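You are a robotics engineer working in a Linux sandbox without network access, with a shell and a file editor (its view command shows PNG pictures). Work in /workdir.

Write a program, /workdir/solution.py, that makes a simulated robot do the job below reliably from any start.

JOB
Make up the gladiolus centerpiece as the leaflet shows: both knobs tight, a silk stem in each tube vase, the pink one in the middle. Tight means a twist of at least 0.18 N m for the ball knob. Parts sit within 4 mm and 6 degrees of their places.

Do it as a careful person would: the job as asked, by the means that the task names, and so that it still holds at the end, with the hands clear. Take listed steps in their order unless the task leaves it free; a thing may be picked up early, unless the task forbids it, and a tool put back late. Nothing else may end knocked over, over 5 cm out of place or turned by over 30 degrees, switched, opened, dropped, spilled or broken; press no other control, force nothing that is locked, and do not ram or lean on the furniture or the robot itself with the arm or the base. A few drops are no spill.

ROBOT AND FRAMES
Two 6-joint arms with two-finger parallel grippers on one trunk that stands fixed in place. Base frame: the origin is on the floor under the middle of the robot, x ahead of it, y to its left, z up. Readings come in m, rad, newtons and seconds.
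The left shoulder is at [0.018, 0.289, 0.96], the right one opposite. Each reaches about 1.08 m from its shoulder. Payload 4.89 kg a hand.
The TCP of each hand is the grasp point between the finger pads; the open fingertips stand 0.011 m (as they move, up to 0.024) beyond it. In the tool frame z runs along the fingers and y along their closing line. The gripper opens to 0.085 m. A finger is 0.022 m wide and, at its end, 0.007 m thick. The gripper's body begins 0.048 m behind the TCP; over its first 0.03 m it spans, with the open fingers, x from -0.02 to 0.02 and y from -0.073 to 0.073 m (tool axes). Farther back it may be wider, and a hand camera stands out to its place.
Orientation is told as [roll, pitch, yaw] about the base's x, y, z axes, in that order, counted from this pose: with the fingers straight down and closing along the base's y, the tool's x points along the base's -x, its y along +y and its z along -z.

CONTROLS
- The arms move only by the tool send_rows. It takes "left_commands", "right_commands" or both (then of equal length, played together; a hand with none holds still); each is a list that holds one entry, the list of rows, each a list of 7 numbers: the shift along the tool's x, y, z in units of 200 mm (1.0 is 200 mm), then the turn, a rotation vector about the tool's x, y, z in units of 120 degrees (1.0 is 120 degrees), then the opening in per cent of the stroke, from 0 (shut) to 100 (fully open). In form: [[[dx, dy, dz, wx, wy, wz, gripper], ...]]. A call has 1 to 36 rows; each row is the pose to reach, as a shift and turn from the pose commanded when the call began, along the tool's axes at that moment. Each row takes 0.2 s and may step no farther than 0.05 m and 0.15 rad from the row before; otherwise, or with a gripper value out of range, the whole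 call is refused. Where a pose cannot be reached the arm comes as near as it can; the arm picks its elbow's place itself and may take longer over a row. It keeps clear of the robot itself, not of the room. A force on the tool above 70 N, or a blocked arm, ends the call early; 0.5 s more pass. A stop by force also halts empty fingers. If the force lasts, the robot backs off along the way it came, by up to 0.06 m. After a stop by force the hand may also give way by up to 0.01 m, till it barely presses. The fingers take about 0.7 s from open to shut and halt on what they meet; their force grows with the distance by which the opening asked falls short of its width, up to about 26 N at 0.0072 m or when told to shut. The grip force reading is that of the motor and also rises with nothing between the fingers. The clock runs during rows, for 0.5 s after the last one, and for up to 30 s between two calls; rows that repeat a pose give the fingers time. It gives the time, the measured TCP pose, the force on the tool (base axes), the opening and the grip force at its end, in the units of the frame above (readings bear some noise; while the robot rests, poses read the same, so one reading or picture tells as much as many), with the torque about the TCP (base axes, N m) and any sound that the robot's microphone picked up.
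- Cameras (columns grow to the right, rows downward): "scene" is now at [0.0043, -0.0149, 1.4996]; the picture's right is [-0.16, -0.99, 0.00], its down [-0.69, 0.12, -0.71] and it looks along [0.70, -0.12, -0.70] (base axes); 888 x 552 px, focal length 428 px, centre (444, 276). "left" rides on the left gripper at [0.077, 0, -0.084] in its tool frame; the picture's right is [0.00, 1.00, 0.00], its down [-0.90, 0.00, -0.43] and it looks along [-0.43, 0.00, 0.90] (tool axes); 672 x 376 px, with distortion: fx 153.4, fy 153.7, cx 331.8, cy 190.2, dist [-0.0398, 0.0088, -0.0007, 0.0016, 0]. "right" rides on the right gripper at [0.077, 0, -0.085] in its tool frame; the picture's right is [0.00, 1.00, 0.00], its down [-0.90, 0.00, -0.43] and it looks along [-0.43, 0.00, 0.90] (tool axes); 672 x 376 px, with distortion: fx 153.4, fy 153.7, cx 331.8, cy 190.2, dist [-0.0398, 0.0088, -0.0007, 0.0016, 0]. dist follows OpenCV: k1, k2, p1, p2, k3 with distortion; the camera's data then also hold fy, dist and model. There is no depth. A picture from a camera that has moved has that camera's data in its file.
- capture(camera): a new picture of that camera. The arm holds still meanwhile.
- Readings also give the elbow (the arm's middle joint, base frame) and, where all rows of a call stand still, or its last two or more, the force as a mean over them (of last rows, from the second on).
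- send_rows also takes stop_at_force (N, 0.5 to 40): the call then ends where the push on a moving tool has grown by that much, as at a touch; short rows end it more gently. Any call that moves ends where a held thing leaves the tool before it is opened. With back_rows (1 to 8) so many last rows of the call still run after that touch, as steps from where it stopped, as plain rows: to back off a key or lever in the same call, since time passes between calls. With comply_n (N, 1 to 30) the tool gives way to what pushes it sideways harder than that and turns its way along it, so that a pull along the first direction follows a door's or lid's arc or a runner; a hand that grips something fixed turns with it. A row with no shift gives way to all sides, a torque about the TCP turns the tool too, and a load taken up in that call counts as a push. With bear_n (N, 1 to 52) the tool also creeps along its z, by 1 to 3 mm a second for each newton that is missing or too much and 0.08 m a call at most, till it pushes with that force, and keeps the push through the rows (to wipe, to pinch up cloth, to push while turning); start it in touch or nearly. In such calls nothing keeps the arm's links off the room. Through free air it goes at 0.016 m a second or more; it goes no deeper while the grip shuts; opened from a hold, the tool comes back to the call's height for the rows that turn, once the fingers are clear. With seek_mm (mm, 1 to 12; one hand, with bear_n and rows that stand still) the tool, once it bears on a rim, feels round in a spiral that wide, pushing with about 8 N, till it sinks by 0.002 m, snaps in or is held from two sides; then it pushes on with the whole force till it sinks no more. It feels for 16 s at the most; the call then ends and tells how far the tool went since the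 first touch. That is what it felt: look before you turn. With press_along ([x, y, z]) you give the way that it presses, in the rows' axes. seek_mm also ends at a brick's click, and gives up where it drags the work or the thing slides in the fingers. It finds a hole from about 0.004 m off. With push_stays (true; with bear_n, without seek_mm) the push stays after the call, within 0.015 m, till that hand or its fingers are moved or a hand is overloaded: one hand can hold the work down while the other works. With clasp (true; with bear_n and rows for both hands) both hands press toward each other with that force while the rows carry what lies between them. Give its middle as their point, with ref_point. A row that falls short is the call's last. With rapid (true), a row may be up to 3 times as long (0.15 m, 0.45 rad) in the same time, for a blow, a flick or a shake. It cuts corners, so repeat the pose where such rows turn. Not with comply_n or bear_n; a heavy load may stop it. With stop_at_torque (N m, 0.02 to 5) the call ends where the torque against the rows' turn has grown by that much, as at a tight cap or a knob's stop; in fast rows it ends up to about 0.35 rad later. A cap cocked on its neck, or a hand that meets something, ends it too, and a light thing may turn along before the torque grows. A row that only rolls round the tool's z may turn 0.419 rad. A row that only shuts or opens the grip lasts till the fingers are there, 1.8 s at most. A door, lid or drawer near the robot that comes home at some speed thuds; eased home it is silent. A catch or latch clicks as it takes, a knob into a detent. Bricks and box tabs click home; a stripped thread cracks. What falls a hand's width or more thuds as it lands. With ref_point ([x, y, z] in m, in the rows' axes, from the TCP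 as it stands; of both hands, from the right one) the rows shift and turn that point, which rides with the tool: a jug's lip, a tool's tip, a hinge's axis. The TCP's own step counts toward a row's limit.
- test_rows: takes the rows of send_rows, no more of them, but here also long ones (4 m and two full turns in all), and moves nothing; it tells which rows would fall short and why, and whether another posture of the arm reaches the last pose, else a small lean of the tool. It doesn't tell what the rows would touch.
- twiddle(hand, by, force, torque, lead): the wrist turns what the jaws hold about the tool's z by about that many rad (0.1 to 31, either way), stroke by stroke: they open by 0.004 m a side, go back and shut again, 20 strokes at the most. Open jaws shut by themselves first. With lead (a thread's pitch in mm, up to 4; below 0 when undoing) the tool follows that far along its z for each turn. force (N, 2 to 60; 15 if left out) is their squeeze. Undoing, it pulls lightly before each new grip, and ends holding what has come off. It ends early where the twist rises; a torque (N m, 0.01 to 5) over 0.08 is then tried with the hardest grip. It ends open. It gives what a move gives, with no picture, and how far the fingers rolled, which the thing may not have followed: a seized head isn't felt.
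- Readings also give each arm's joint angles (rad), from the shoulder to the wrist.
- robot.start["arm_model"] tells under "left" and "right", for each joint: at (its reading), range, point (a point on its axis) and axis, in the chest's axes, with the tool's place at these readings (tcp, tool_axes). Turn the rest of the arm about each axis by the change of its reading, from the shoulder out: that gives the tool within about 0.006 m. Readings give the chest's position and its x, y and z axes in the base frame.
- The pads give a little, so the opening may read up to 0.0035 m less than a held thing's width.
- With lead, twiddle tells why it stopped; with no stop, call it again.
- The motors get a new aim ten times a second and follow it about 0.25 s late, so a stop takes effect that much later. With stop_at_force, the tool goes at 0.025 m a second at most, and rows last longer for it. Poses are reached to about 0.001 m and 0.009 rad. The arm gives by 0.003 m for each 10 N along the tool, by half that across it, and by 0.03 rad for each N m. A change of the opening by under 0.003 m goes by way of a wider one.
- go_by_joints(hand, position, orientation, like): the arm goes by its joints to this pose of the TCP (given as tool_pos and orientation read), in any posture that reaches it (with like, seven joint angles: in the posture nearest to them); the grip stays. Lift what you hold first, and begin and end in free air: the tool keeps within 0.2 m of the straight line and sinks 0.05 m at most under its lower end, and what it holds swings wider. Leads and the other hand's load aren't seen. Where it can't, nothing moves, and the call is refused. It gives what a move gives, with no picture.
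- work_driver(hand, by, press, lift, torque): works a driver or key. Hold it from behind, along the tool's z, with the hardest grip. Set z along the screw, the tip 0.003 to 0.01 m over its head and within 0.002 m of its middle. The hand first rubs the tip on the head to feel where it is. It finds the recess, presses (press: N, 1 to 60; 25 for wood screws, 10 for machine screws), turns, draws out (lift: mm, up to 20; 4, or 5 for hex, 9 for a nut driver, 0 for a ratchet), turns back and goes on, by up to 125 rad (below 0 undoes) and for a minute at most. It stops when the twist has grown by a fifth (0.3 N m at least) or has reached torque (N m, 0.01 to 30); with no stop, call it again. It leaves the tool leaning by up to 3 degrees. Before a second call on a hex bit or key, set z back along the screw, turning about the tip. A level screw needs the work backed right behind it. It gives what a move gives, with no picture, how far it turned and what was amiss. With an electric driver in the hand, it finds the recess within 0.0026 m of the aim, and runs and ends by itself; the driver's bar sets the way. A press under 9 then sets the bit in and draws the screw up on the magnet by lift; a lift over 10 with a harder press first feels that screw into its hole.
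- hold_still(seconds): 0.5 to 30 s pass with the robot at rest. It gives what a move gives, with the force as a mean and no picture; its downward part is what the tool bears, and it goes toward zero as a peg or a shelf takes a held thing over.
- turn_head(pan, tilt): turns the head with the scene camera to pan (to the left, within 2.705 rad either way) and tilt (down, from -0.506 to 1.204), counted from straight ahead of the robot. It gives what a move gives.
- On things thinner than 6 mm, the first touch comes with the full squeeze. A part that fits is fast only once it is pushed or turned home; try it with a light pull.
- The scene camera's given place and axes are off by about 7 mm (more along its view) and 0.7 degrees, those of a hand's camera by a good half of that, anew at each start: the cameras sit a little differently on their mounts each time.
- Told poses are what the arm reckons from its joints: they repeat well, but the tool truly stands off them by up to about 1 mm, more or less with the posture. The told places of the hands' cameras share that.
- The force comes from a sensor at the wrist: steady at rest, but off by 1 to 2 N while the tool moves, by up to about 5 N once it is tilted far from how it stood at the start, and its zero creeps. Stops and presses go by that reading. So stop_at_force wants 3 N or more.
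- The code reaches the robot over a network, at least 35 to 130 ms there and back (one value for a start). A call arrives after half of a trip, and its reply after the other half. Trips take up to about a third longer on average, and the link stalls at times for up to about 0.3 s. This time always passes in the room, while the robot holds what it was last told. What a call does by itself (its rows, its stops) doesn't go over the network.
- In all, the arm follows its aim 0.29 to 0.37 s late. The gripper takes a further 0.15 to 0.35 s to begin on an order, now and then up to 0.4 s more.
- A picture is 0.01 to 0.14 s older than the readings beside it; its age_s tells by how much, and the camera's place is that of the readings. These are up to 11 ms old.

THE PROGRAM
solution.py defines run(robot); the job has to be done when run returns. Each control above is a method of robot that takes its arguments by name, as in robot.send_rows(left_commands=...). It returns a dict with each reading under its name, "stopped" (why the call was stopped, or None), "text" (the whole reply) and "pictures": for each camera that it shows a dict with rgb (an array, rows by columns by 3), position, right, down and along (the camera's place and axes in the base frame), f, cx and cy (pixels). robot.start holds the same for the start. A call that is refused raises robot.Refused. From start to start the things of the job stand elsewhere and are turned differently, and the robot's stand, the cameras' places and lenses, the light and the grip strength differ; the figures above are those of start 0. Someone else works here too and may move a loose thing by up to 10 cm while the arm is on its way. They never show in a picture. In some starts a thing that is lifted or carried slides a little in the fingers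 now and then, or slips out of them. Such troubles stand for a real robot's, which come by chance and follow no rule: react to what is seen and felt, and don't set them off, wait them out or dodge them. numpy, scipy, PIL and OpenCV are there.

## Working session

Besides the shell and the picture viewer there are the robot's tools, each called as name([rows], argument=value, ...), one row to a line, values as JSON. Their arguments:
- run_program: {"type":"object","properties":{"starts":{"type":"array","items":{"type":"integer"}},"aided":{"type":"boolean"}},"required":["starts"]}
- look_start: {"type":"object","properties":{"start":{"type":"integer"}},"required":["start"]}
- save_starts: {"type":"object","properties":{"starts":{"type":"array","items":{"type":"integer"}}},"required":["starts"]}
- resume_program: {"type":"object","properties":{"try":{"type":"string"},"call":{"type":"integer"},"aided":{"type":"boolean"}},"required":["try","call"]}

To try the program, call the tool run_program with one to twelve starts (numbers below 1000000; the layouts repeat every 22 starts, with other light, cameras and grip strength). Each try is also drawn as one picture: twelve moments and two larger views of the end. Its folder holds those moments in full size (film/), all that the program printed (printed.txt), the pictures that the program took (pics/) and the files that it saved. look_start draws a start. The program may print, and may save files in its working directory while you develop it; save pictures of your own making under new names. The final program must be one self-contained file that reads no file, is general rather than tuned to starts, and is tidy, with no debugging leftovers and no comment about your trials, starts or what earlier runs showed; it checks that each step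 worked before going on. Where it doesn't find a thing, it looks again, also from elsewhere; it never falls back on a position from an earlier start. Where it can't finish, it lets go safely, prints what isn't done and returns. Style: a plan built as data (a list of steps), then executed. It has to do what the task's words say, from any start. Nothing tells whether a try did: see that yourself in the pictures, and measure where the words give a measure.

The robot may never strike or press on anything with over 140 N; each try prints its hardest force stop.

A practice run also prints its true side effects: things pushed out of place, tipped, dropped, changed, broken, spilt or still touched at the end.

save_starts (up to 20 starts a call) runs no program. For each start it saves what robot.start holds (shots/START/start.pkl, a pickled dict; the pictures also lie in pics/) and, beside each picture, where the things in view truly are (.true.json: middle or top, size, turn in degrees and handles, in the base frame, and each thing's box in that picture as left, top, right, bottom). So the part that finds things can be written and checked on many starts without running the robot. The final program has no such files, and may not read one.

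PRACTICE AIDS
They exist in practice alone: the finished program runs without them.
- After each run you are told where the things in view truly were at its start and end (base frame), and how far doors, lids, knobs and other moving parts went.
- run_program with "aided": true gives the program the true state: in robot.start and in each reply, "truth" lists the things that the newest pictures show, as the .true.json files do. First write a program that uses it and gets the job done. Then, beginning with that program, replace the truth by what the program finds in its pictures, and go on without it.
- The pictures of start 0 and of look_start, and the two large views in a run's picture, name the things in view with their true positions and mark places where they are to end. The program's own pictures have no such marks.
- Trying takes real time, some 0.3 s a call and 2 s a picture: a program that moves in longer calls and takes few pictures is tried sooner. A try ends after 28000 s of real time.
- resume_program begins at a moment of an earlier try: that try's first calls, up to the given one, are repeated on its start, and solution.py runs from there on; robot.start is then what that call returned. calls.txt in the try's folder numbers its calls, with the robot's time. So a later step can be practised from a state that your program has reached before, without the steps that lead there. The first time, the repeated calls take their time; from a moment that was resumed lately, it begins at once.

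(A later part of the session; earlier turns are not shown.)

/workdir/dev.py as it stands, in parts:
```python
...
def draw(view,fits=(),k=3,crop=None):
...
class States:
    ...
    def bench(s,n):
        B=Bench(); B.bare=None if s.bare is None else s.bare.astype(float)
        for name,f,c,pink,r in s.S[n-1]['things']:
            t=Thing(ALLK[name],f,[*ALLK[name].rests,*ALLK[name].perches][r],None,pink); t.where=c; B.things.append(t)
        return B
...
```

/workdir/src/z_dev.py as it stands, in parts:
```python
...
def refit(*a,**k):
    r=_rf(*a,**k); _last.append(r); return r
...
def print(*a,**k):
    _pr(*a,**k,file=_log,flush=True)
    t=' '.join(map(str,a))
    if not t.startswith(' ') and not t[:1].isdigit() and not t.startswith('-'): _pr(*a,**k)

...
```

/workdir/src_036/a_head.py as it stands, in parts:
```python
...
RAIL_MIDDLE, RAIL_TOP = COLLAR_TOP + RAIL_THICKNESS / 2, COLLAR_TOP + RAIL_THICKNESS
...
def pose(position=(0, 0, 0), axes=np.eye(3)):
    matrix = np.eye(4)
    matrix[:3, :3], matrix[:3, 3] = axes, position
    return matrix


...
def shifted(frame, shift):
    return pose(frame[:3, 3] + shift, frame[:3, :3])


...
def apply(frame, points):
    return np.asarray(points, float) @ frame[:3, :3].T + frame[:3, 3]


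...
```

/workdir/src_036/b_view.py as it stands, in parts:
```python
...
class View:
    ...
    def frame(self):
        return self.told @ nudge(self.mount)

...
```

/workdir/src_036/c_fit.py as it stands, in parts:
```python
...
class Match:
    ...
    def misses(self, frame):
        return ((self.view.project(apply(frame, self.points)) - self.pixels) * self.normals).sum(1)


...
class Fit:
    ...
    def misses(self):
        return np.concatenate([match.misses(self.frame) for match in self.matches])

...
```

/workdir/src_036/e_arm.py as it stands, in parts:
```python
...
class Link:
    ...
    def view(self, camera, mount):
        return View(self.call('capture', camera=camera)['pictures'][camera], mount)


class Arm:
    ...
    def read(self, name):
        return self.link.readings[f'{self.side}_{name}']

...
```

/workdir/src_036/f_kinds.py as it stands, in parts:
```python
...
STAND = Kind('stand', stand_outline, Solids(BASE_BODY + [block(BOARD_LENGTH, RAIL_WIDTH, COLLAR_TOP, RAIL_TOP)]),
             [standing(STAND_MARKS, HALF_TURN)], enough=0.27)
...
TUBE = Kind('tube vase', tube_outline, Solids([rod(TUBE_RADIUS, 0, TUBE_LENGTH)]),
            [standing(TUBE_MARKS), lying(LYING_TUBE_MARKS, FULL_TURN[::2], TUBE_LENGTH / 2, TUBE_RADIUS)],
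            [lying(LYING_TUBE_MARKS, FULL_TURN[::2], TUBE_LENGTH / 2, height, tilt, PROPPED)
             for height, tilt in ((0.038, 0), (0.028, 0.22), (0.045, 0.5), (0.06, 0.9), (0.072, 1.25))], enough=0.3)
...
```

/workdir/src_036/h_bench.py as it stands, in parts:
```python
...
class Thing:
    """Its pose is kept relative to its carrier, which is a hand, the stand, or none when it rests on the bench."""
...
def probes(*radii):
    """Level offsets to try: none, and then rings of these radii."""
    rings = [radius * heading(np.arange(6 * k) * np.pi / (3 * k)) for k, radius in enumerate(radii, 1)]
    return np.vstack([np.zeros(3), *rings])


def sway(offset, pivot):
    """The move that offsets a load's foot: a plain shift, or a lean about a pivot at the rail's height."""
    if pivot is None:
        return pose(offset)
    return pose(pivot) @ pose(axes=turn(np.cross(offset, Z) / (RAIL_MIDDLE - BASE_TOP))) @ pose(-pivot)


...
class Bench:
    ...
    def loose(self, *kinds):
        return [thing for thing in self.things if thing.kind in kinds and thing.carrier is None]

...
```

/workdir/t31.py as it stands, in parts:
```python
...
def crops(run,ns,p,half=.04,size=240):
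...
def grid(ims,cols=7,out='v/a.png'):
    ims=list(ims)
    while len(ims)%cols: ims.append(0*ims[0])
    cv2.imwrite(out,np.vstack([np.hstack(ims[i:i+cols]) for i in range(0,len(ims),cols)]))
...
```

```bash
cd /workdir && grep -n "" runs/036_start101/log.txt | sed -n 95,200p | cut -c1-200
```

```text
95:   best tube vase 0.78 ('(0.6531 0.0250 0.7400 y0.0)', 0) 
96:   best tube vase 0.72 ('(1.0197 0.1093 0.7400 y0.0)', 0) 
97:   best tube vase 0.73 ('(0.8144 0.0950 0.7400 y0.0)', 0) 
98:   best stem 0.87 ('(0.6263 -0.4964 0.7771 b3 t0.00)', 0) PINK
99:   best stem 0.83 ('(0.6213 -0.4214 0.7772 b3 t0.00)', 0) 
100:   best stem 0.78 ('(0.6156 -0.3469 0.7773 b4 t0.00)', 0) 
101:   best knob 0.55 ('(0.7870 -0.0258 0.7531 b-22 t-0.01)', 1) 
102:   best knob 0.52 ('(0.7470 -0.0384 0.7499 b88 t0.15)', 1) 
103: 464.8  take knob left c8.6 p0.97 x-0.014 r-0.00 (0.7470 -0.0384 0.7499 b88 t0.15) -> (0.6900 0.1600 0.7400 y0.0) cpu 118
104: 498.1   confirm p56 knob True a0.76 n41 d4.8 (0.7471 -0.0386 0.7494 b87 t0.18)
105: 506.8   confirm p57 knob True a0.85 n36 d9.5 (0.7466 -0.0402 0.7483 b86 t0.24)
106: 512.0   gripped w0.0248 27.9 [ 0.8 -0.4  0.9] call 166
107: 529.7   in hand p58 a0.50 n12 [ 0.6 -0.1  0.5] [-0. -0. -0.] 
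108: 537.3   lower to -0.008: True -0.0011 [ 0.9 -2.2  1.9]
109: 543.1  take knob right c2.4 p0.00 x0.000 r0.00 (0.6900 0.1600 0.7400 y0.0) -> (0.8918 -0.1851 0.8603 y174.1) cpu 122
110: 560.0   confirm p59 knob True a0.85 n35 d1.4 (0.6892 0.1612 0.7400 y0.0)
111: 567.5   confirm p60 knob True a0.79 n39 d0.0 (0.6893 0.1612 0.7400 y0.0)
112: 572.6   gripped w0.0244 28.0 [-0.4 -0.7  0.8] call 185
113: 576.1   in hand p61 a0.75 n12 [-0.2 -0.1  0.9] [-0.  3. -0.] 
114: 582.8   in hand p62 a0.75 n12 [-0.2 -0.   1. ] [-0.  4. -0.] 
115: 582.8   confirm p62 stand True a0.81 n204 d0.6 (0.7740 -0.1730 0.7406 y174.1)
116: 586.9   in hand p63 a0.76 n13 [-0.2 -0.1  0.9] [-0.  3. -0.] 
117: 586.9   confirm p63 stand True a0.79 n217 d0.2 (0.7741 -0.1730 0.7407 y174.1)
118: 593.5   lower to 0.120: True 0.1285 [-0.5 -0.9  2.3]
119: 597.2   lower to 0.120: True 0.1262 [-0.2 -0.8  1.5]
120: 663.2   twiddle 19.373 None [0.8921, -0.1849, 0.8915] [-0.1, -0.7, 0.5]
121: 728.0   twiddle 15.708 None [0.8919, -0.1847, 0.8909] [-0.8, 0.0, 0.4]
122: 753.1   twiddle 2.217 the twist at the wrist rose to the torque asked for [0.8909, -0.1852, 0.8912] [0.2, -0.5, 0.6]
123: 763.6   confirm p65 stand True a0.87 n137 d1.3 (0.7738 -0.1731 0.7405 y173.6)
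124: 763.6   in place p65 knob True a0.80 n68 [0. 1. 0.] a0.83 n68 [0. 1. 0.] a0.26 n88 [-1. -1. 13.]
125: 763.6 STEP stand a tube vase in the far hole call 206
126: 763.6  take tube vase right c1.3 p0.00 x0.000 r0.00 (0.6531 0.0250 0.7400 y0.0) -> (0.8434 -0.1809 0.7525 y173.6) cpu 123
127: 768.9   confirm p66 tube vase True a0.85 n101 d0.8 (0.6523 0.0250 0.7400 y0.0)
128: 777.7   confirm p67 tube vase True a0.82 n119 d0.7 (0.6529 0.0254 0.7400 y0.0)
129: 782.6   gripped w0.0248 27.5 [ 0.9 -0.4  0.9] call 215
130: 786.0   in hand p68 a0.55 n69 [  1.   -0.4 -25.9] [-3. -5. -0.] JUMP
131: 790.8   in hand p69 a0.88 n76 [  0.6  -0.5 -25.3] [-5.  4. -0.] 
132: 790.8   confirm p69 stand True a0.77 n198 d0.4 (0.7737 -0.1732 0.7405 y173.5)
133: 794.7  FORCED DROP tube vase [ 0.843 -0.182  0.976] call 220
134: 796.4   SOUND heard: thud
135:stand a tube vase in the far hole: the tube vase was dropped on purpose
136:   best stand 0.49 ('(0.7736 -0.1732 0.7403 y173.6)', 0) 
137: 849.0   in place p78 tube vase True a0.65 n385 [ 1. -0. -1.] a0.59 n383 [ 1. -0.  0.] a0.47 n399 [ 1.  0. 12.] a0.41 n400 [ 2. -0. 13.] a0.41 n399 [ 1.  2. 13.] a0.46 n444 [ 0.  1. 14.] a0.43 n43
138:   best tube holder 0.82 ('(0.8604 0.1446 0.7401 y-0.0)', 0) 
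139:   best tube vase 0.70 ('(1.0198 0.1093 0.7400 y0.0)', 0) 
140:   best tube vase 0.73 ('(0.8147 0.0947 0.7400 y0.0)', 0) 
141:   best stem 0.85 ('(0.6227 -0.4214 0.7772 b3 t0.00)', 0) 
142:   best stem 0.83 ('(0.6272 -0.4964 0.7772 b3 t0.00)', 0) PINK
143:   best stem 0.77 ('(0.6183 -0.3464 0.7773 b3 t0.00)', 0) 
144:   best knob 0.48 ('(0.7870 -0.0255 0.7544 b-24 t-0.08)', 1) 
145:   best knob 0.00 None 
146: 849.0 STEP stand a tube vase in the middle hole call 242
147: 849.0  take tube vase right c1.5 p0.20 x-0.001 r0.00 (0.8147 0.0947 0.7400 y0.0) -> (0.7736 -0.1732 0.7523 y173.6) cpu 142
148: 873.7   confirm p79 tube vase True a0.63 n102 d1.4 (0.8133 0.0947 0.7400 y0.0)
149: 882.5   confirm p80 tube vase False a0.52 n118 d0.0 (0.8133 0.0947 0.7400 y0.0)
150:   best tube vase 0.48 ('(0.8131 0.0949 0.7400 y0.0)', 0) 
151: 887.5   gripped w0.0244 27.3 [-1.3 -0.1  1.2] call 251
152: 890.8   in hand p81 a0.76 n73 [ 1.8 -0.2  0.6] [-0. -9.  0.] 
153: 895.5   in hand p82 a0.80 n73 [ 2.  -0.2  0.4] [ 0. -4.  0.] 
154: 895.5   confirm p82 stand True a0.81 n184 d0.6 (0.7731 -0.1730 0.7405 y173.6)
155: 900.2   in hand p83 a0.87 n73 [ 2.  -0.1  0.7] [  1. -11.   0.] 
156: 900.2   confirm p83 stand True a0.87 n146 d0.2 (0.7733 -0.1730 0.7404 y173.6)
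157: 901.5  FORCED DROP tube vase [ 0.773 -0.174  0.952] call 258
158:stand a tube vase in the middle hole: the tube vase was dropped on purpose
159:   best stand 0.44 ('(0.7737 -0.1731 0.7402 y173.6)', 0) 
160: 956.7   in place p92 tube vase False a0.15 n368 [ 0. -1.  1.] a0.19 n385 [ 0. -1.  6.] a0.14 n403 [ 0. -0. 13.] a0.26 n435 [10.  0. 14.] a0.21 n444 [ 6.  5. 15.] a0.20 n449 [ 0.  3. 15.] a0.13 n4
161:   best tube holder 0.83 ('(0.8602 0.1449 0.7402 y-0.0)', 0) 
162:   best tube vase 0.76 ('(1.0200 0.1095 0.7400 y0.0)', 0) 
163:   best tube vase 0.00 None 
164:   best tube vase 0.32 ('(1.0823 0.5982 0.7568 b-103 t0.16)', 3) 
165:   best stem 0.87 ('(0.6257 -0.4962 0.7772 b3 t0.00)', 0) PINK
166:   best stem 0.86 ('(0.6204 -0.4216 0.7774 b4 t0.00)', 0) 
167:   best stem 0.81 ('(0.6163 -0.3465 0.7773 b3 t0.00)', 0) 
168:   best knob 0.49 ('(0.7867 -0.0254 0.7524 b-22 t0.03)', 1) 
169:   best knob 0.00 None 
170: 956.7  take tube vase left c2.0 p0.60 x-0.003 r0.00 (1.0200 0.1095 0.7400 y0.0) -> (0.7737 -0.1731 0.7522 y173.6) cpu 174
171: 993.3   confirm p93 tube vase True a0.77 n101 d1.1 (1.0190 0.1100 0.7400 y0.0)
172: 999.4   confirm p94 tube vase True a0.72 n116 d1.8 (1.0207 0.1095 0.7400 y0.0)
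173:1004.6   gripped w0.0244 27.6 [ 0.3 -0.1  1.8] call 287
174:1007.9   in hand p95 a0.82 n82 [-0.1  0.3  0.8] [-1.  0. -0.] 
175:1015.3   in hand p96 a0.68 n81 [ 0.6  0.4 -0.3] [ 0.  0. -0.] 
176:1015.3   confirm p96 stand True a0.79 n171 d1.0 (0.7744 -0.1731 0.7403 y173.7)
177:1019.3   in hand p97 a0.38 n82 [4.2 0.4 1.2] [  1. -20.  -0.] 
178:1019.3   confirm p97 stand True a0.88 n194 d0.2 (0.7744 -0.1730 0.7403 y173.6)
179:stand a tube vase in the middle hole: something is in the way of the left hand
180:1029.7   in hand p98 a0.33 n82 [4.2 0.4 1.2] [  1. -20.  -0.] 
181:1039.2   lower to -0.008: False -0.0080 [0.8 0.4 0.9]
182:1043.1   lower to 0.050: False 0.0501 [0.5 0.7 0.3]
183:while emptying the hand: the tube vase found no footing
184:1047.0   in hand p99 a0.35 n82 [4.2 0.4 1.2] [  1. -20.  -0.] 
185:1056.2   lower to -0.008: False -0.0082 [0.6 0.2 1.1]
186:1060.1   lower to 0.050: False 0.0506 [ 0.8  0.7 -0.2]
187:while emptying the hand: the tube vase found no footing
188:1062.9   in hand p100 a0.36 n82 [-0.3  0.6  0. ] [ 1.  1. -0.] 
189:1072.1   lower to -0.008: False -0.0077 [0.  0.1 0.4]
190:1076.0   lower to 0.050: False 0.0498 [ 0.1  0.3 -0.3]
191:while emptying the hand: the tube vase found no footing
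192:1081.0   in hand p101 a0.36 n82 [-0.1  0.7  0.1] [ 1.  1. -0.] 
193:1087.6   lower to -0.008: False -0.0075 [0.1 0.6 0.7]
194:1091.5   lower to 0.050: False 0.0498 [0.5 0.2 0.1]
195:while emptying the hand: the tube vase found no footing
196:stand a tube vase in the middle hole: there is nowhere to put the tube vase down
197:1091.5   in hand p102 a0.36 n81 [-0.2  0.7  0.1] [ 1.  0. -0.] 
198:1099.3   in hand p103 a0.43 n81 [10.7  0.   3. ] [  0. -50.   0.] 
199:1099.3   confirm p103 stand True a0.81 n175 d0.3 (0.7742 -0.1730 0.7403 y173.6)
200:1103.3   in hand p104 a0.30 n82 [10.7  0.   3. ] [  0. -50.   0.] 
```

```bash
cd /workdir && sed -n 160p runs/036_start101/log.txt; cat t31.py; cat t36.py; cat dev.py | head -80
```

```text
 956.7   in place p92 tube vase False a0.15 n368 [ 0. -1.  1.] a0.19 n385 [ 0. -1.  6.] a0.14 n403 [ 0. -0. 13.] a0.26 n435 [10.  0. 14.] a0.21 n444 [ 6.  5. 15.] a0.20 n449 [ 0.  3. 15.] a0.13 n440 [-6.  0. 15.] a0.17 n417 [-0. -2. 15.] a0.20 n431 [ 1. -0. 14.]
exec(open('dev.py').read())
def crops(run,ns,p,half=.04,size=240):
    S=States(run); out=[]
    for n in ns:
        if n>len(S.S): continue
        v=S.view(n); c=v.project(np.array(p)); r=v.focal[0]*half/norm(v.eye-p)
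        if not v.shows(c[None])[0]: continue
        M=np.array([[size/2/r,0,size/2-c[0]*size/2/r],[0,size/2/r,size/2-c[1]*size/2/r]])
        im=cv2.warpAffine(cv2.imread(S.files[n-1]),M,(size,size),flags=cv2.INTER_CUBIC); cv2.putText(im,'p%d %.2f'%(n,norm(v.eye-p)),(3,14),0,.45,(255,0,0),1); out.append(im)
    return out
def grid(ims,cols=7,out='v/a.png'):
    ims=list(ims)
    while len(ims)%cols: ims.append(0*ims[0])
    cv2.imwrite(out,np.vstack([np.hstack(ims[i:i+cols]) for i in range(0,len(ims),cols)]))
if __name__=='__main__':
    grid(crops('030_start7',range(56,75),(.727,.2,.753))[:14]+crops('030_start12',range(21,32),(.688,.049,.753))[:7]+crops('030_start12',range(50,59),(.635,.113,.753))[:7])
exec(open('t31.py').read().split("if __name__")[0])
import sys,time
NAME={BASE:'vase stand base',STAND:'vase stand base',RAIL:'top rail',HOLDER:'tube holder',KNOB:'ball knob',TUBE:'tube vase',STEM:'silk gladiolus',LEAFLET:'leaflet'}
CEN={BASE:.064,STAND:.064,RAIL:.006,HOLDER:.013,KNOB:.0165,TUBE:.0725,STEM:.179}
_bp=Bench.best_place; LK=[]
def bp(s,*a): r=_bp(s,*a); LK.append(r[0]); return r
Bench.best_place=bp
def redo(run,ns,T=None):
    S=States(run); V=[S.view(n) for n in ns]; B=S.bench(ns[0]); B.things=[t for t in B.things if t.kind in(BASE,STAND,LEAFLET) or t.where=='stand']
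    for t in B.things: t.rest=t.kind.rests[0]
    st=B.loose(BASE,STAND)[0]; near,wide=Search(V,*BETWEEN_ARMS),Search(V,*WORK_AREA); out=[]; t0=time.time()
    for t in B.things:
        if t.where=='stand': t.put(t.frame,st)
    LK.clear(); B.locate(st,near); out.append('%s %.2f'%(st.kind.name,max(LK)))
    if st.kind is STAND:
        for kind,seats in((KNOB,[(x,0,RAIL_TOP) for x in POSTS]),(TUBE,[(x,0,.012) for x in HOLES]),(STEM,[(x,0,.02) for x in HOLES])):
            for p in seats:
                t=Thing(kind,pose(p),kind.rests[0],st); there=[o for o in B.things if o.kind is kind and o.carrier is st and norm(o.local[:3,3]-p)<.02]
                for o in there: B.things.remove(o)
                r=B.shows_seated(t,V); B.things+=there
                if bool(r)!=bool(there) or t.local[2,3]!=p[2] and r: out.append('SEAT?%s%s%s'%(kind.name[:4],r,np.round(t.local[:3,3],3)))
                elif there: out.append('ok')
    for kind,c in COUNTS.items():
        if kind is RAIL and st.kind is STAND: continue
        out.append('|'+kind.name[:4])
        for k in range(c-B.count(kind)):
            t=Thing(kind,pose(),kind.rests[0]); R=[*kind.rests,*kind.perches]; LK.clear()
            if not B.locate(t,wide if kind is STEM else near): out.append('none'); break
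            m=apply(t.local,CEN[kind]*Z); e=min([norm(m-x['centre']) for x in T if x['name']==NAME[kind]]+[.999]) if T and kind is not HOLDER else 0
            out.append('%.2f'%max(LK)+('r%d'%R.index(t.rest) if R.index(t.rest) else '')+('(e%.0f)'%(e*1000) if e>.003 else '')
              +('[b%.0f t%.1f]'%(np.degrees(bearing(t.local[:3,2])),t.local[2,2]) if kind in(TUBE,KNOB) and t.local[2,2]<.9 else '')+('P' if kind is STEM and is_pink(t.local,V) else ''))
            B.things.append(t)
    print(run[4:],' '.join(out),'%.0fs'%(time.time()-t0),flush=True); return S,V,B
def save(name,S,B): pickle.dump((S.bare,[(t.kind.name,t.frame,[*t.kind.rests,*t.kind.perches].index(t.rest),t.pink,t.carrier is not None) for t in B.things]),open('v/drop%s.pkl'%name,'wb'))
if __name__=='__main__':
  for s in sys.argv[1:]:
    if ':' in s:
        st,n=s.split(':'); S,V,B=redo('030_start'+st,range(int(n),int(n)+9)); save(st+'_'+n,S,B)
    else:
        n0,n1,T=pickle.load(open('runs/031_start%s/drop.pkl'%s,'rb')); S,V,B=redo('031_start'+s,range(n0+1,n1+1),T); save(s,S,B)
import glob,pickle,json
for f in sorted(glob.glob('/workdir/src/[a-y]_*.py')): exec(compile(open(f).read(),f,'exec'))
def toolpose(pic):
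    v=View(pic,np.zeros(6)); return v
def draw(view,fits=(),k=3,crop=None):
    im=cv2.resize(np.clip(view.rgb*(0.6+0.4*view.free[...,None]),0,255).astype(np.uint8)[:,:,::-1],None,fx=k,fy=k,interpolation=cv2.INTER_CUBIC)
    for f in fits:
        for m in f.matches:
            if m.view is view:
                e=m.misses(f.frame)
                for p,q,d in zip(m.pixels,view.project(apply(f.frame,m.points)),e):
                    cv2.circle(im,tuple(np.round((q+.5)*k-.5).astype(int)),1,(255,0,0),-1)
                    cv2.circle(im,tuple(np.round((p+.5)*k-.5).astype(int)),1,(0,255,0) if abs(d)<.8 else (0,0,255),-1)
    if crop is not None: im=im[crop[1]*k:crop[3]*k,crop[0]*k:crop[2]*k]
    return im
def loadpic(path,mount=None,width=None,side='right'):
    d=json.load(open(path.replace('.png','.json'))); d['rgb']=cv2.imread(path)[:,:,::-1].copy()
    v=View(d,np.zeros(6) if mount is None else mount)
    if width is not None:
        cam=pose((0.077,0,-0.085),np.array([[0,1,0],[-.9026,0,-.4305],[-.4305,0,.9026]]).T)
        v.tool=v.told@inverse(cam)
        for hull in hand_hulls(width): v.hide(apply(v.tool,hull),4)
    return v
MOUNT1=np.array([0.00007,0.00136,0.0006,-0.00375,-0.0037,0.0051])
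def survey(s):
    d=pickle.load(open(glob.glob(f'/workdir/runs/02[45]_start{s}/survey.pkl')[0],'rb'))
    V=[]; T=[]
    for e in d['D']:
        v=View(e['pic'],np.zeros(6)); V.append(v)
        if e['cam']!='scene':
            cam=pose((0.077,0,-0.085),np.array([[0,1,0],[-.9026,0,-.4305],[-.4305,0,.9026]]).T)
            v.tool=v.told@inverse(cam)
            for hull in hand_hulls(e['width']): v.hide(apply(v.tool,hull),4)
        for t in (e['truth']['things'] if isinstance(e['truth'],dict) else e['truth']):
            if 'size' in t and not any(o['name']==t['name'] and o['centre']==t['centre'] for o in T): T.append(t)
    return V,T,d['start']
def picpath(run,n):
    fs=sorted(glob.glob(glob.glob(f'/workdir/runs/{run}*')[0]+'/pics/*.png'))[3:]
    return fs[n-1]
def sheet(run,ns,out='/workdir/v/sheet.png',k=1,cols=2):
    ims=[]
    for n in ns:
        im=cv2.imread(picpath(run,n)); im=cv2.resize(im,(int(672*k),int(376*k)),interpolation=cv2.INTER_CUBIC)
        cv2.putText(im,'p%d'%n,(5,20),0,.6,(0,255,255),2); ims.append(im)
    while len(ims)%cols: ims.append(0*ims[0])
    cv2.imwrite(out,np.vstack([np.hstack(ims[i:i+cols]) for i in range(0,len(ims),cols)]))
ALLK={k.name:k for k in list(globals().values()) if isinstance(k,Kind)}
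class States:
    def __init__(s,run):
        s.run=run; s.dir=glob.glob(f'/workdir/runs/{run}*')[0]; d=pickle.load(open(s.dir+'/states.pkl','rb')); s.S=d['S']; s.bare=d['bare']
        s.files=sorted(glob.glob(s.dir+'/pics/*.png'))[3:]
        s.mounts=dict(zip(('right','left','scene'),[m.copy() for m in s.S[-1]['mounts']]))
    def view(s,n):
        e=s.S[n-1]; pic=dict(e['pic']); pic['rgb']=cv2.imread(s.files[n-1])[:,:,::-1].copy(); v=View(pic,s.mounts[e['cam']]); v.cam=e['cam']; v.n=n
        if e['cam']!='scene':
            r=e['read']; side=e['cam']
            v.tool=pose(r[side+'_tool_pos'],Rotation.from_euler('xyz',r[side+'_orientation']).as_matrix()@TOOL_DOWN); v.width=r[side+'_grip_width']
            if e.get('camera'): v.tool=pose(v.tool[:3,3],v.told[:3,:3]@e['camera'][side][:3,:3].T); v.told=v.tool@e['camera'][side]
            for hull in hand_hulls(v.width): v.hide(apply(v.tool,hull),4)
        return v
    def bench(s,n):
        B=Bench(); B.bare=None if s.bare is None else s.bare.astype(float)
        for name,f,c,pink,r in s.S[n-1]['things']:
            t=Thing(ALLK[name],f,[*ALLK[name].rests,*ALLK[name].perches][r],None,pink); t.where=c; B.things.append(t)
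        return B
Kind.__repr__=lambda s:s.name; Rest.__repr__=lambda s:"rest"
```

```bash
cd /workdir && cat > t90.py <<'E'
exec(open('t31.py').read().split("if __name__")[0])
import sys
run=sys.argv[1]; a,b=map(int,sys.argv[2].split('-')); p=eval(sys.argv[3]); half=float(sys.argv[4]) if len(sys.argv)>4 else .12
grid(crops(run,range(a,b+1),p,half,330),cols=4)
E
python3 t90.py 036_start101 84-92 "(.7737,-.1731,.83)" .12; grep -i "truly" -A14 runs/036_start101/*.txt | grep -i tube | cut -c1-250 | tail -5; ls runs/036_start101
```

```text
calls.txt
film
film.png
log.txt
pics
printed.txt
solution.py
states.pkl
```

View /workdir/v/a.png

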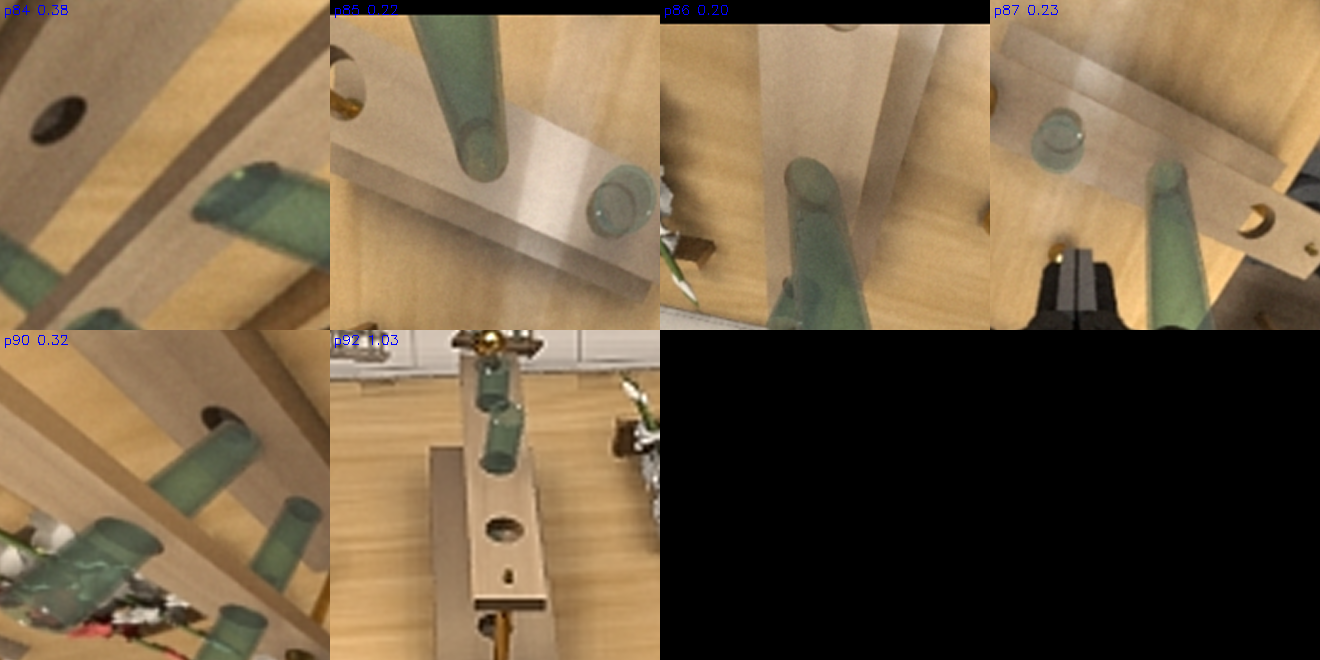

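```bash
cd /workdir && cat > t91.py <<'E'
exec(open('t36.py').read().split("if __name__")[0])
S=States('036_start101'); V=[S.view(n) for n in range(84,93)]; B=S.bench(92)
st=B.loose(STAND)[0]
B.things=[t for t in B.things if t.kind in (STAND,) or t.where=='stand']
print([(t.kind.name,np.round(t.frame[:3,3],3)) for t in B.things])
part=Thing(TUBE,pose((0,0,.012)),TUBE.rests[0],st)
hole=pose(apply(st.frame,(0,0,RAIL_MIDDLE)))
for off in probes(.006,.012,.018):
    f=sway(off,hole[:3,3])@shifted(part.frame,.014*Z)
    fit=refit(B.fit(part,V,f,{0:.002,1:.002,2:.002,3:.02,4:.02},hole))
    print(np.round(off*1000),'%.2f'%fit.agreement,fit.looked_for,np.round((fit.frame-part.frame)[:3,3]*1000,1),'%.3f'%np.arccos(fit.frame[2,2]))
E
python3 t91.py | sort -k5 | awk '{print}' | cut -c1-100
```

```text
Traceback (most recent call last):
  File "/workdir/t91.py", line 1, in <module>
    exec(open('t36.py').read().split("if __name__")[0])
    ~~~~^^^^^^^^^^^^^^^^^^^^^^^^^^^^^^^^^^^^^^^^^^^^^^^
  File "<string>", line 1
    exec(open('t31.py').read().split("
                                     ^
SyntaxError: unterminated string literal (detected at line 1)
```

```bash
cd /workdir && sed -i "1s/.*/exec(open('t36.py').read().rsplit('if __name__',1)[0])/" t91.py && python3 t91.py | cut -c1-100
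```

```text
[('stand', array([ 0.773, -0.173,  0.74 ])), ('knob', array([ 0.891, -0.186,  0.86 ])), ('tube vase'
[0. 0. 0.] 0.15 403 [ 0.5 -0.5 12.5] 0.005
[6. 0. 0.] 0.25 424 [10.7  0.2 13.5] 0.110
[3. 5. 0.] 0.20 439 [ 6.1  4.8 14.2] 0.082
[-3.  5.  0.] 0.20 446 [ 0.4  3.1 14.7] 0.047
[-6.  0.  0.] 0.13 434 [-6.   0.5 14.5] 0.065
[-3. -5.  0.] 0.17 417 [-0.4 -1.9 14.2] 0.052
[ 3. -5.  0.] 0.13 414 [ 1.4 -4.7 13.8] 0.056
[12.  0.  0.] 0.26 428 [11.7  0.6 14.2] 0.135
[10.  6.  0.] 0.25 426 [10.8  4.6 13.4] 0.131
[ 6. 10.  0.] 0.21 457 [ 8.6 10.7 13.7] 0.146
[ 0. 12.  0.] 0.19 474 [ 1.2  9.8 17.2] 0.111
[-6. 10.  0.] 0.18 464 [-5.4  9.5 16.4] 0.124
[-10.   6.   0.] 0.17 432 [-12.3   4.9  15.3] 0.154
[-12.   0.   0.] 0.14 419 [-13.4   0.4  13.5] 0.140
[-10.  -6.   0.] 0.19 437 [-12.9  -4.5  15.7] 0.154
[ -6. -10.   0.] 0.16 444 [-5.6 -9.6 15.1] 0.138
[ -0. -12.   0.] 0.16 466 [ -0.1 -12.4  15.8] 0.137
[  6. -10.   0.] 0.15 469 [ 9.8 -9.6 16.7] 0.137
[10. -6.  0.] 0.21 438 [12.6 -5.9 15.4] 0.155
[18.  0.  0.] 0.21 429 [13.6  0.5 14.5] 0.176
[17.  6.  0.] 0.21 449 [12.2  3.9 15.3] 0.164
[14. 12.  0.] 0.20 461 [11.  11.9 14.7] 0.186
[ 9. 16.  0.] 0.17 490 [ 9.2 15.2 16.9] 0.200
[ 3. 18.  0.] 0.16 481 [ 5.3 19.3 15.6] 0.224
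[-3. 18.  0.] 0.09 475 [-3.1 18.6 15.3] 0.204
[-9. 16.  0.] 0.14 460 [-9.  15.6 14.2] 0.189
[-14.  12.   0.] 0.18 458 [-15.   10.8  16.6] 0.210
[-17.   6.   0.] 0.20 441 [-17.    5.6  16.8] 0.199
[-18.   0.   0.] 0.17 428 [-20.   -0.2  15. ] 0.216
[-17.  -6.   0.] 0.18 437 [-18.   -5.4  15.7] 0.201
[-14. -12.   0.] 0.20 453 [-14.1 -10.6  16.2] 0.198
[ -9. -16.   0.] 0.19 453 [-10.1 -15.7  15.6] 0.217
[ -3. -18.   0.] 0.19 456 [ -3.7 -17.2  17.4] 0.222
[  3. -18.   0.] 0.13 463 [  3.8 -16.4  17.5] 0.199
[  9. -16.   0.] 0.17 477 [ 13.1 -15.   16.9] 0.208
[ 14. -12.   0.] 0.19 465 [ 13.7 -11.6  17.3] 0.203
[17. -6.  0.] 0.18 454 [13.5 -7.4 16. ] 0.177
```

```bash
cd /workdir && cat > t91.py <<'E'
exec(open('t36.py').read().rsplit('if __name__',1)[0])
S=States('036_start101'); V=[S.view(n) for n in range(84,93)]; B=S.bench(92)
st=B.loose(STAND)[0]
B.things=[t for t in B.things if t.kind in (STAND,) or t.where=='stand']
part=Thing(TUBE,pose((0,0,.012)),TUBE.rests[0],st)
hole=pose(apply(st.frame,(0,0,RAIL_MIDDLE)))
f=sway(np.array((.012,0,0)),hole[:3,3])@shifted(part.frame,.014*Z)
fit=refit(B.fit(part,V,f,{0:.002,1:.002,2:.002,3:.02,4:.02},hole))
print([(m.view.n,m.looked_for,int((abs(m.misses(fit.frame))<.8).sum())) for m in fit.matches])
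ims=[draw(v,[fit],k=1) for v in V if v.n in (84,85,86,87,90,91)]
ims=[draw(v,[fit],k=2)[::1] for v in V if v.n in (85,87,90,86)]
cv2.imwrite('v/a.png',np.vstack([np.hstack(ims[:2]),np.hstack(ims[2:])])[:, :])
E
python3 t91.py | cut -c1-200
```

```text
[(84, 78, 6), (85, 69, 5), (86, 79, 4), (87, 64, 11), (88, 11, 11), (89, 0, 0), (90, 79, 56), (91, 0, 0), (92, 48, 30)]
```

View /workdir/v/a.png

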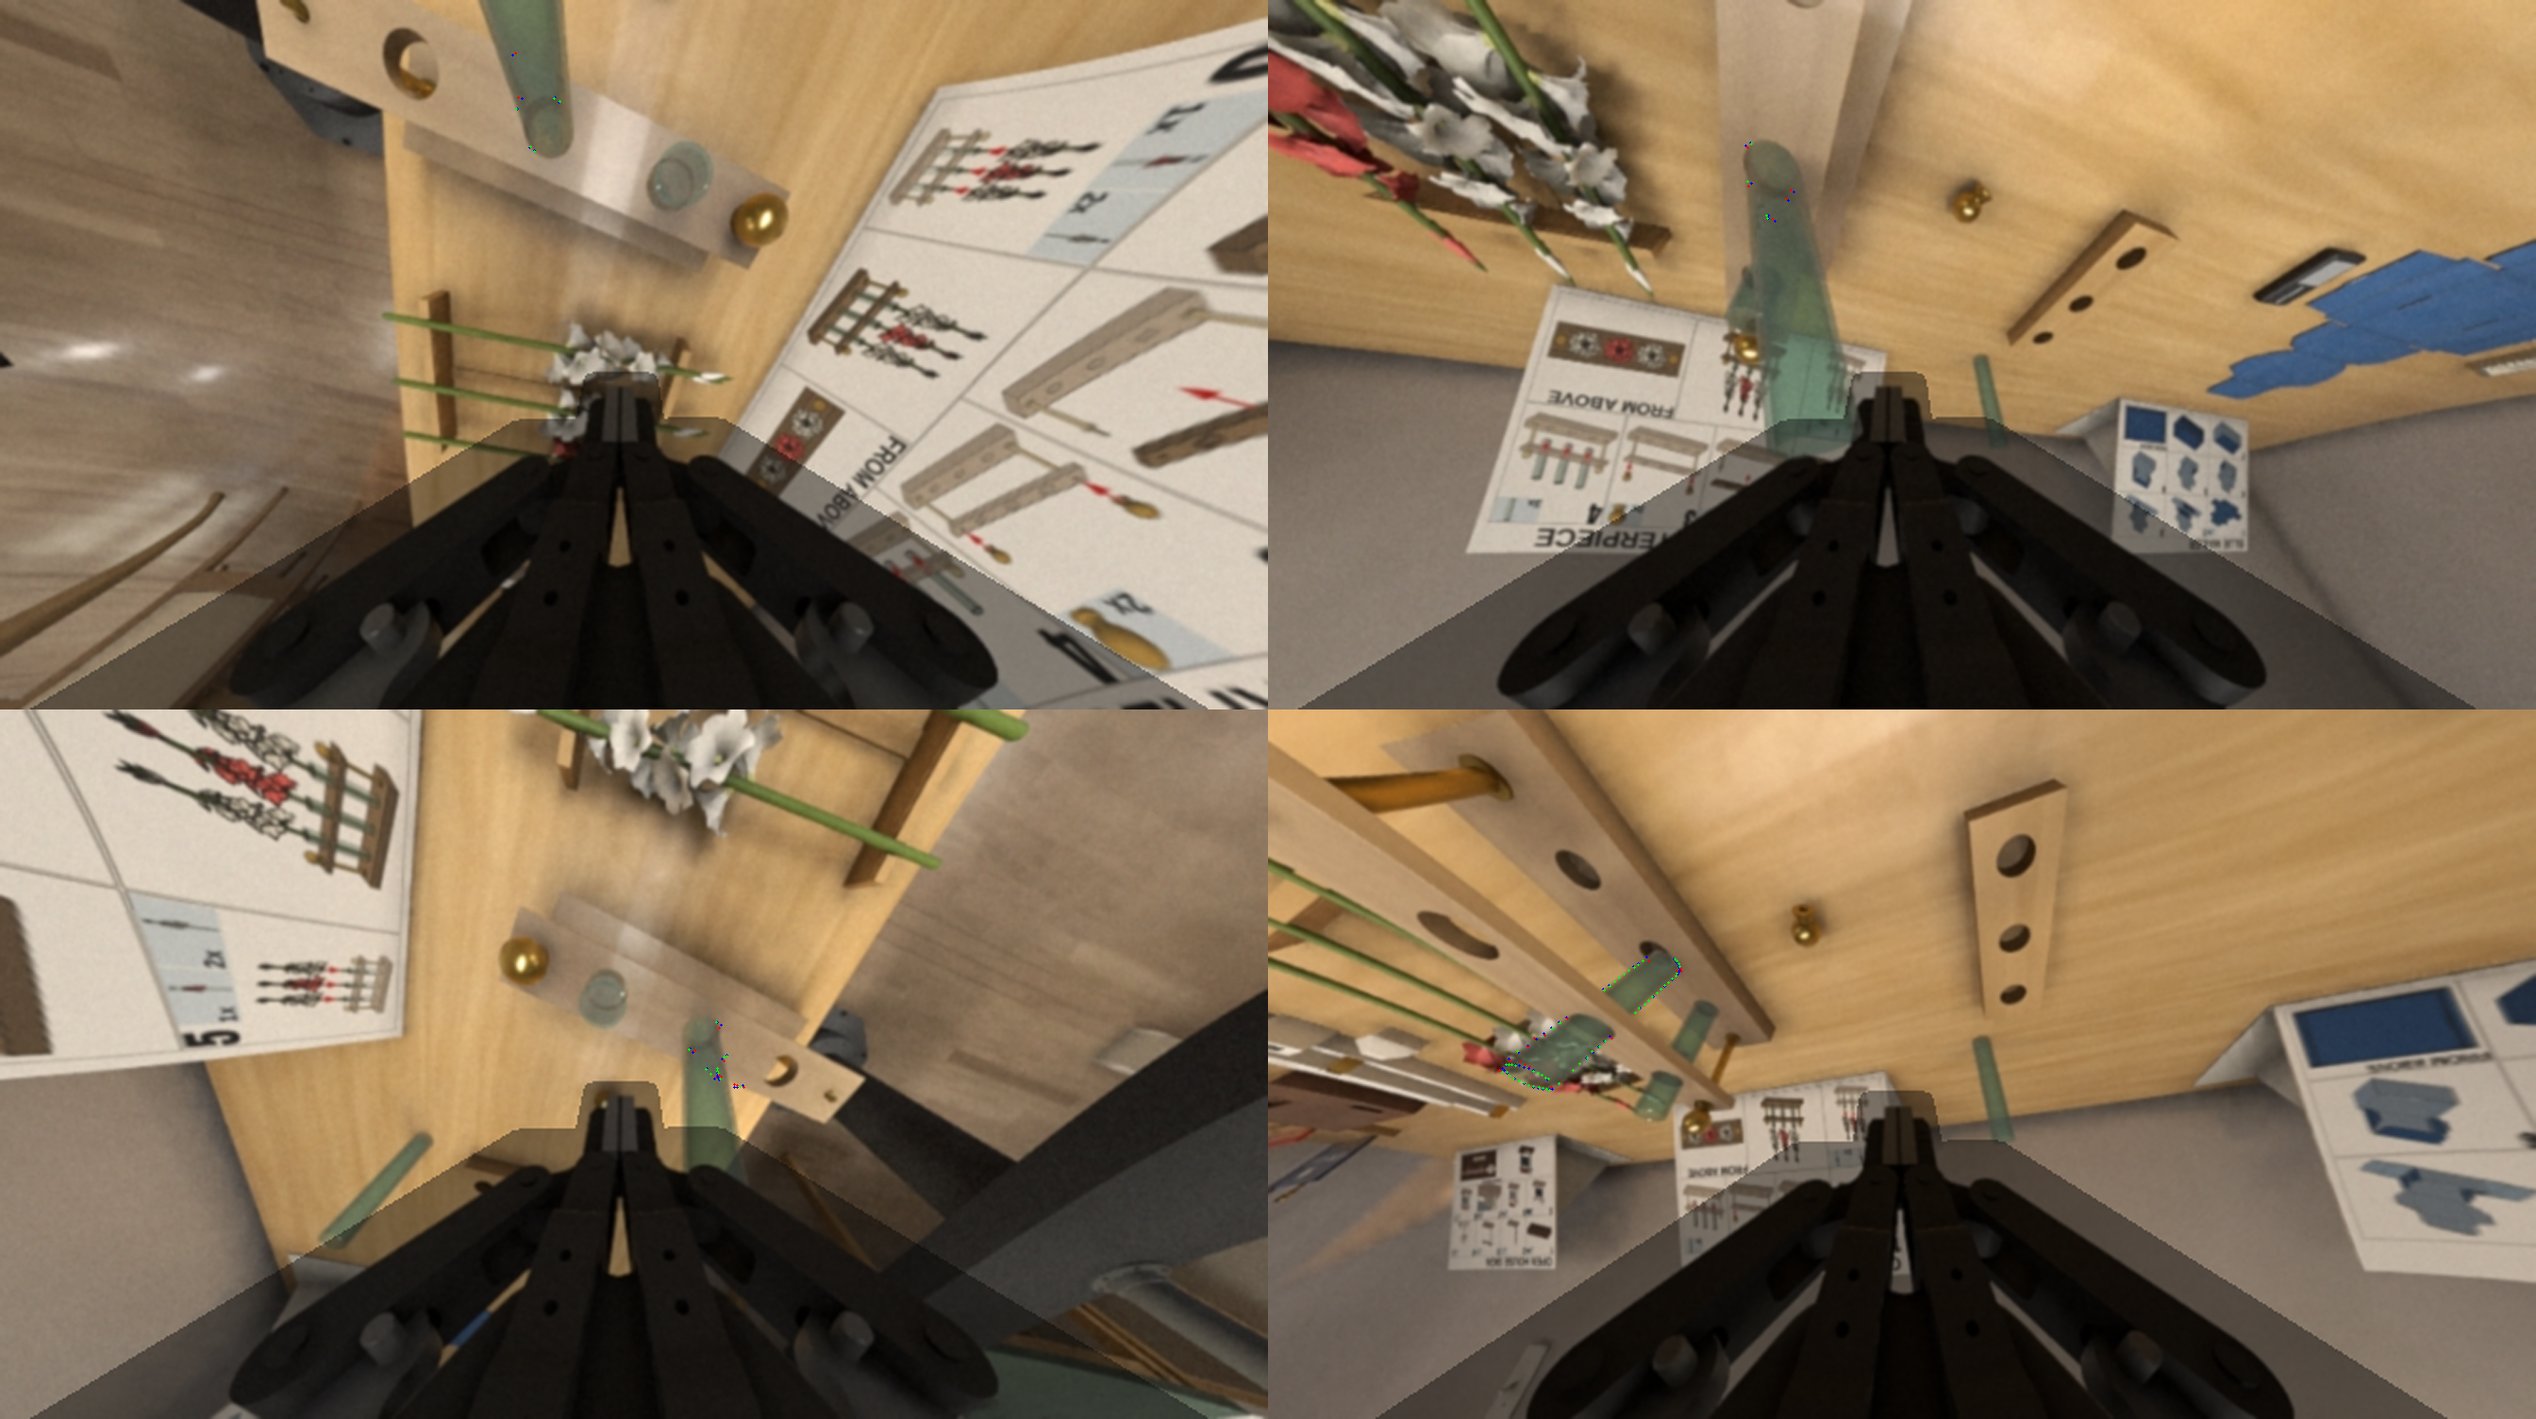

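```bash
cd /workdir && for s in 104 111; do echo == $s; grep -n -B7 -A3 "stopped on its way" runs/036_start$s/log.txt | cut -c1-220; done; for s in 100 106; do echo == $s; grep -n "best knob\|FORCED\|STEP" runs/036_start$s/log.txt | cut -c1-120; tail -3 runs/036_start$s/log.txt | cut -c1-200; done
```

```text
== 104
69- 291.1   in hand p36 a0.76 n13 [-0.3  0.1  0.7] [0. 3. 0.] 
70- 291.1   confirm p36 stand True a0.87 n206 d0.9 (0.8633 -0.1551 0.7397 y-73.6)
71- 294.9   in hand p37 a0.76 n13 [-0.   0.1  0.6] [-0.  2.  0.] 
72- 294.9   confirm p37 stand True a0.82 n216 d0.2 (0.8634 -0.1551 0.7397 y-73.6)
73- 294.9  FORCED DROP knob [ 0.831 -0.042  0.911] call 107
74-screw a knob onto the far post: the knob was dropped on purpose
75- 299.6   !! call 110 stopped in row 3 (right hand): the held thing left the tool; the commanded pose is now the measured one [0.4504, 0.6288, 1.1522] [0.8312, -0.0433, 0.9323]
76:screw a knob onto the far post: the right arm was stopped on its way
77-   best stand 0.56 ('(0.8634 -0.1554 0.7397 y106.4)', 0) 
78- 351.9   in place p46 knob True a0.78 n189 [ 0. -0.  6.] a0.78 n199 [ 1. -0.  6.] a0.77 n198 [ 0. -0.  7.]
79-   best tube holder 0.80 ('(0.9094 0.1447 0.7397 y-0.1)', 0) 
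== 111
60- 254.1 STEP screw a knob onto the far post call 82
61- 254.1  take knob right c2.2 p0.00 x0.000 r0.00 (0.7029 0.1090 0.7400 y0.0) -> (0.8441 -0.0911 0.8602 y-135.6) cpu 70
62- 259.6   confirm p30 knob True a0.82 n35 d1.2 (0.7031 0.1079 0.7400 y0.0)
63- 268.5   confirm p31 knob True a0.77 n39 d0.9 (0.7032 0.1087 0.7400 y0.0)
64- 273.4   gripped w0.0243 37.2 [-0.2  0.2  0.3] call 91
65-screw a knob onto the far post: the knob has slipped out of the right hand
66- 277.6   !! call 93 stopped in row 1 (right hand): the held thing left the tool; the commanded pose is now the measured one [0.4509, 0.6306, 1.1499] [0.7031, 0.1084, 0.8064]
67:screw a knob onto the far post: the right arm was stopped on its way
68-   best stand 0.37 ('(0.7598 -0.1736 0.7401 y44.4)', 0) 
69- 331.3   in place p40 knob False a0.09 n165 [1. 0. 1.] a0.16 n189 [-0. -0.  5.] a0.09 n219 [-1.  0. 14.]
70-   best tube holder 0.78 ('(0.8594 0.1447 0.7400 y-0.0)', 0) 
== 100
1:   0.0 STEP find the parts call 0
21:   best knob 0.64 ('(0.7267 0.0685 0.7400 y0.0)', 0) 
22:   best knob 0.61 ('(0.6304 0.0645 0.7400 y0.0)', 0) 
23:  56.3 STEP set the rail on the posts call 21
33: 119.0  FORCED DROP rail [ 0.744 -0.119  0.899] call 37
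45:   best knob 0.57 ('(0.6305 0.0644 0.7400 y0.0)', 0) 
46:   best knob 0.44 ('(0.7267 0.0680 0.7400 y0.0)', 0) 
47:   best knob 0.00 None 
59: 246.8 STEP screw a knob onto the far post call 79
65: 267.6  FORCED DROP knob [0.63  0.065 0.897] call 89
77:   best knob 0.67 ('(0.7270 0.0683 0.7400 y0.0)', 0) 
78:   best knob 0.58 ('(0.6305 0.0651 0.7400 y0.0)', 0) 
86: 370.4  FORCED DROP knob [ 0.793 -0.102  0.91 ] call 124
98:   best knob 0.58 ('(0.7267 0.0682 0.7400 y0.0)', 0) 
99:   best knob 0.44 ('(0.8847 -0.1259 0.7488 b165 t0.21)', 1) 
100:   best knob 0.00 None 
123: 710.4 STEP stand a tube vase in the far hole call 193
129: 732.4  FORCED DROP tube vase [0.731 0.117 0.876] call 205
140:   best knob 0.39 ('(0.8849 -0.1261 0.7487 b165 t0.21)', 1) 
141:   best knob 0.00 None 
147: 839.4  FORCED DROP tube vase [0.73  0.116 0.96 ] call 239
159:   best knob 0.39 ('(0.8847 -0.1262 0.7488 b165 t0.21)', 1) 
160:   best knob 0.00 None 
177: 980.1 STEP stand a tube vase in the middle hole call 291
203:   best knob 0.00 None 
204:   best knob 0.00 None 
   best knob 0.00 None 
all found at the end: False
end t1118 cpu 209 calls 348 pics 113
== 106
1:   0.0 STEP find the parts call 0
21:   best knob 0.71 ('(0.7808 0.1908 0.7400 y0.0)', 0) 
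22:   best knob 0.64 ('(0.7313 0.1753 0.7400 y0.0)', 0) 
23:  56.7 STEP set the rail on the posts call 21
33: 118.3  FORCED DROP rail [ 0.823 -0.203  0.878] call 37
44:   best knob 0.70 ('(0.7807 0.1908 0.7400 y0.0)', 0) 
45:   best knob 0.65 ('(0.7312 0.1754 0.7400 y0.0)', 0) 
46: 172.5 STEP screw a knob onto the far post call 59
57: 236.8  FORCED DROP knob [ 0.747 -0.002  0.952] call 84
69:   best knob 0.72 ('(0.7808 0.1907 0.7400 y0.0)', 0) 
70:   best knob 0.62 ('(0.7475 -0.0031 0.7400 y0.0)', 0) 
78: 330.9  FORCED DROP knob [ 0.861 -0.222  0.91 ] call 119
90:   best knob 0.69 ('(0.7805 0.1909 0.7400 y0.0)', 0) 
91:   best knob 0.56 ('(0.8657 -0.2250 0.7536 b-28 t-0.03)', 1) 
114: 675.1 STEP stand a tube vase in the far hole call 186
120: 696.3  FORCED DROP tube vase [0.782 0.103 1.005] call 195
132:   best knob 0.42 ('(0.8673 -0.2244 0.7491 b-32 t0.20)', 1) 
133:   best knob 0.00 None 
141: 810.4  FORCED DROP tube vase [ 0.838 -0.161  0.991] call 231
151:   best knob 0.43 ('(0.8678 -0.2244 0.7458 b-32 t0.36)', 1) 
152:   best knob 0.00 None 
162: 926.6 STEP stand a tube vase in the middle hole call 275
185:   best knob 0.00 None 
186:   best knob 0.00 None 
   best knob 0.00 None 
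all found at the end: False
end t1057 cpu 147 calls 327 pics 107
```

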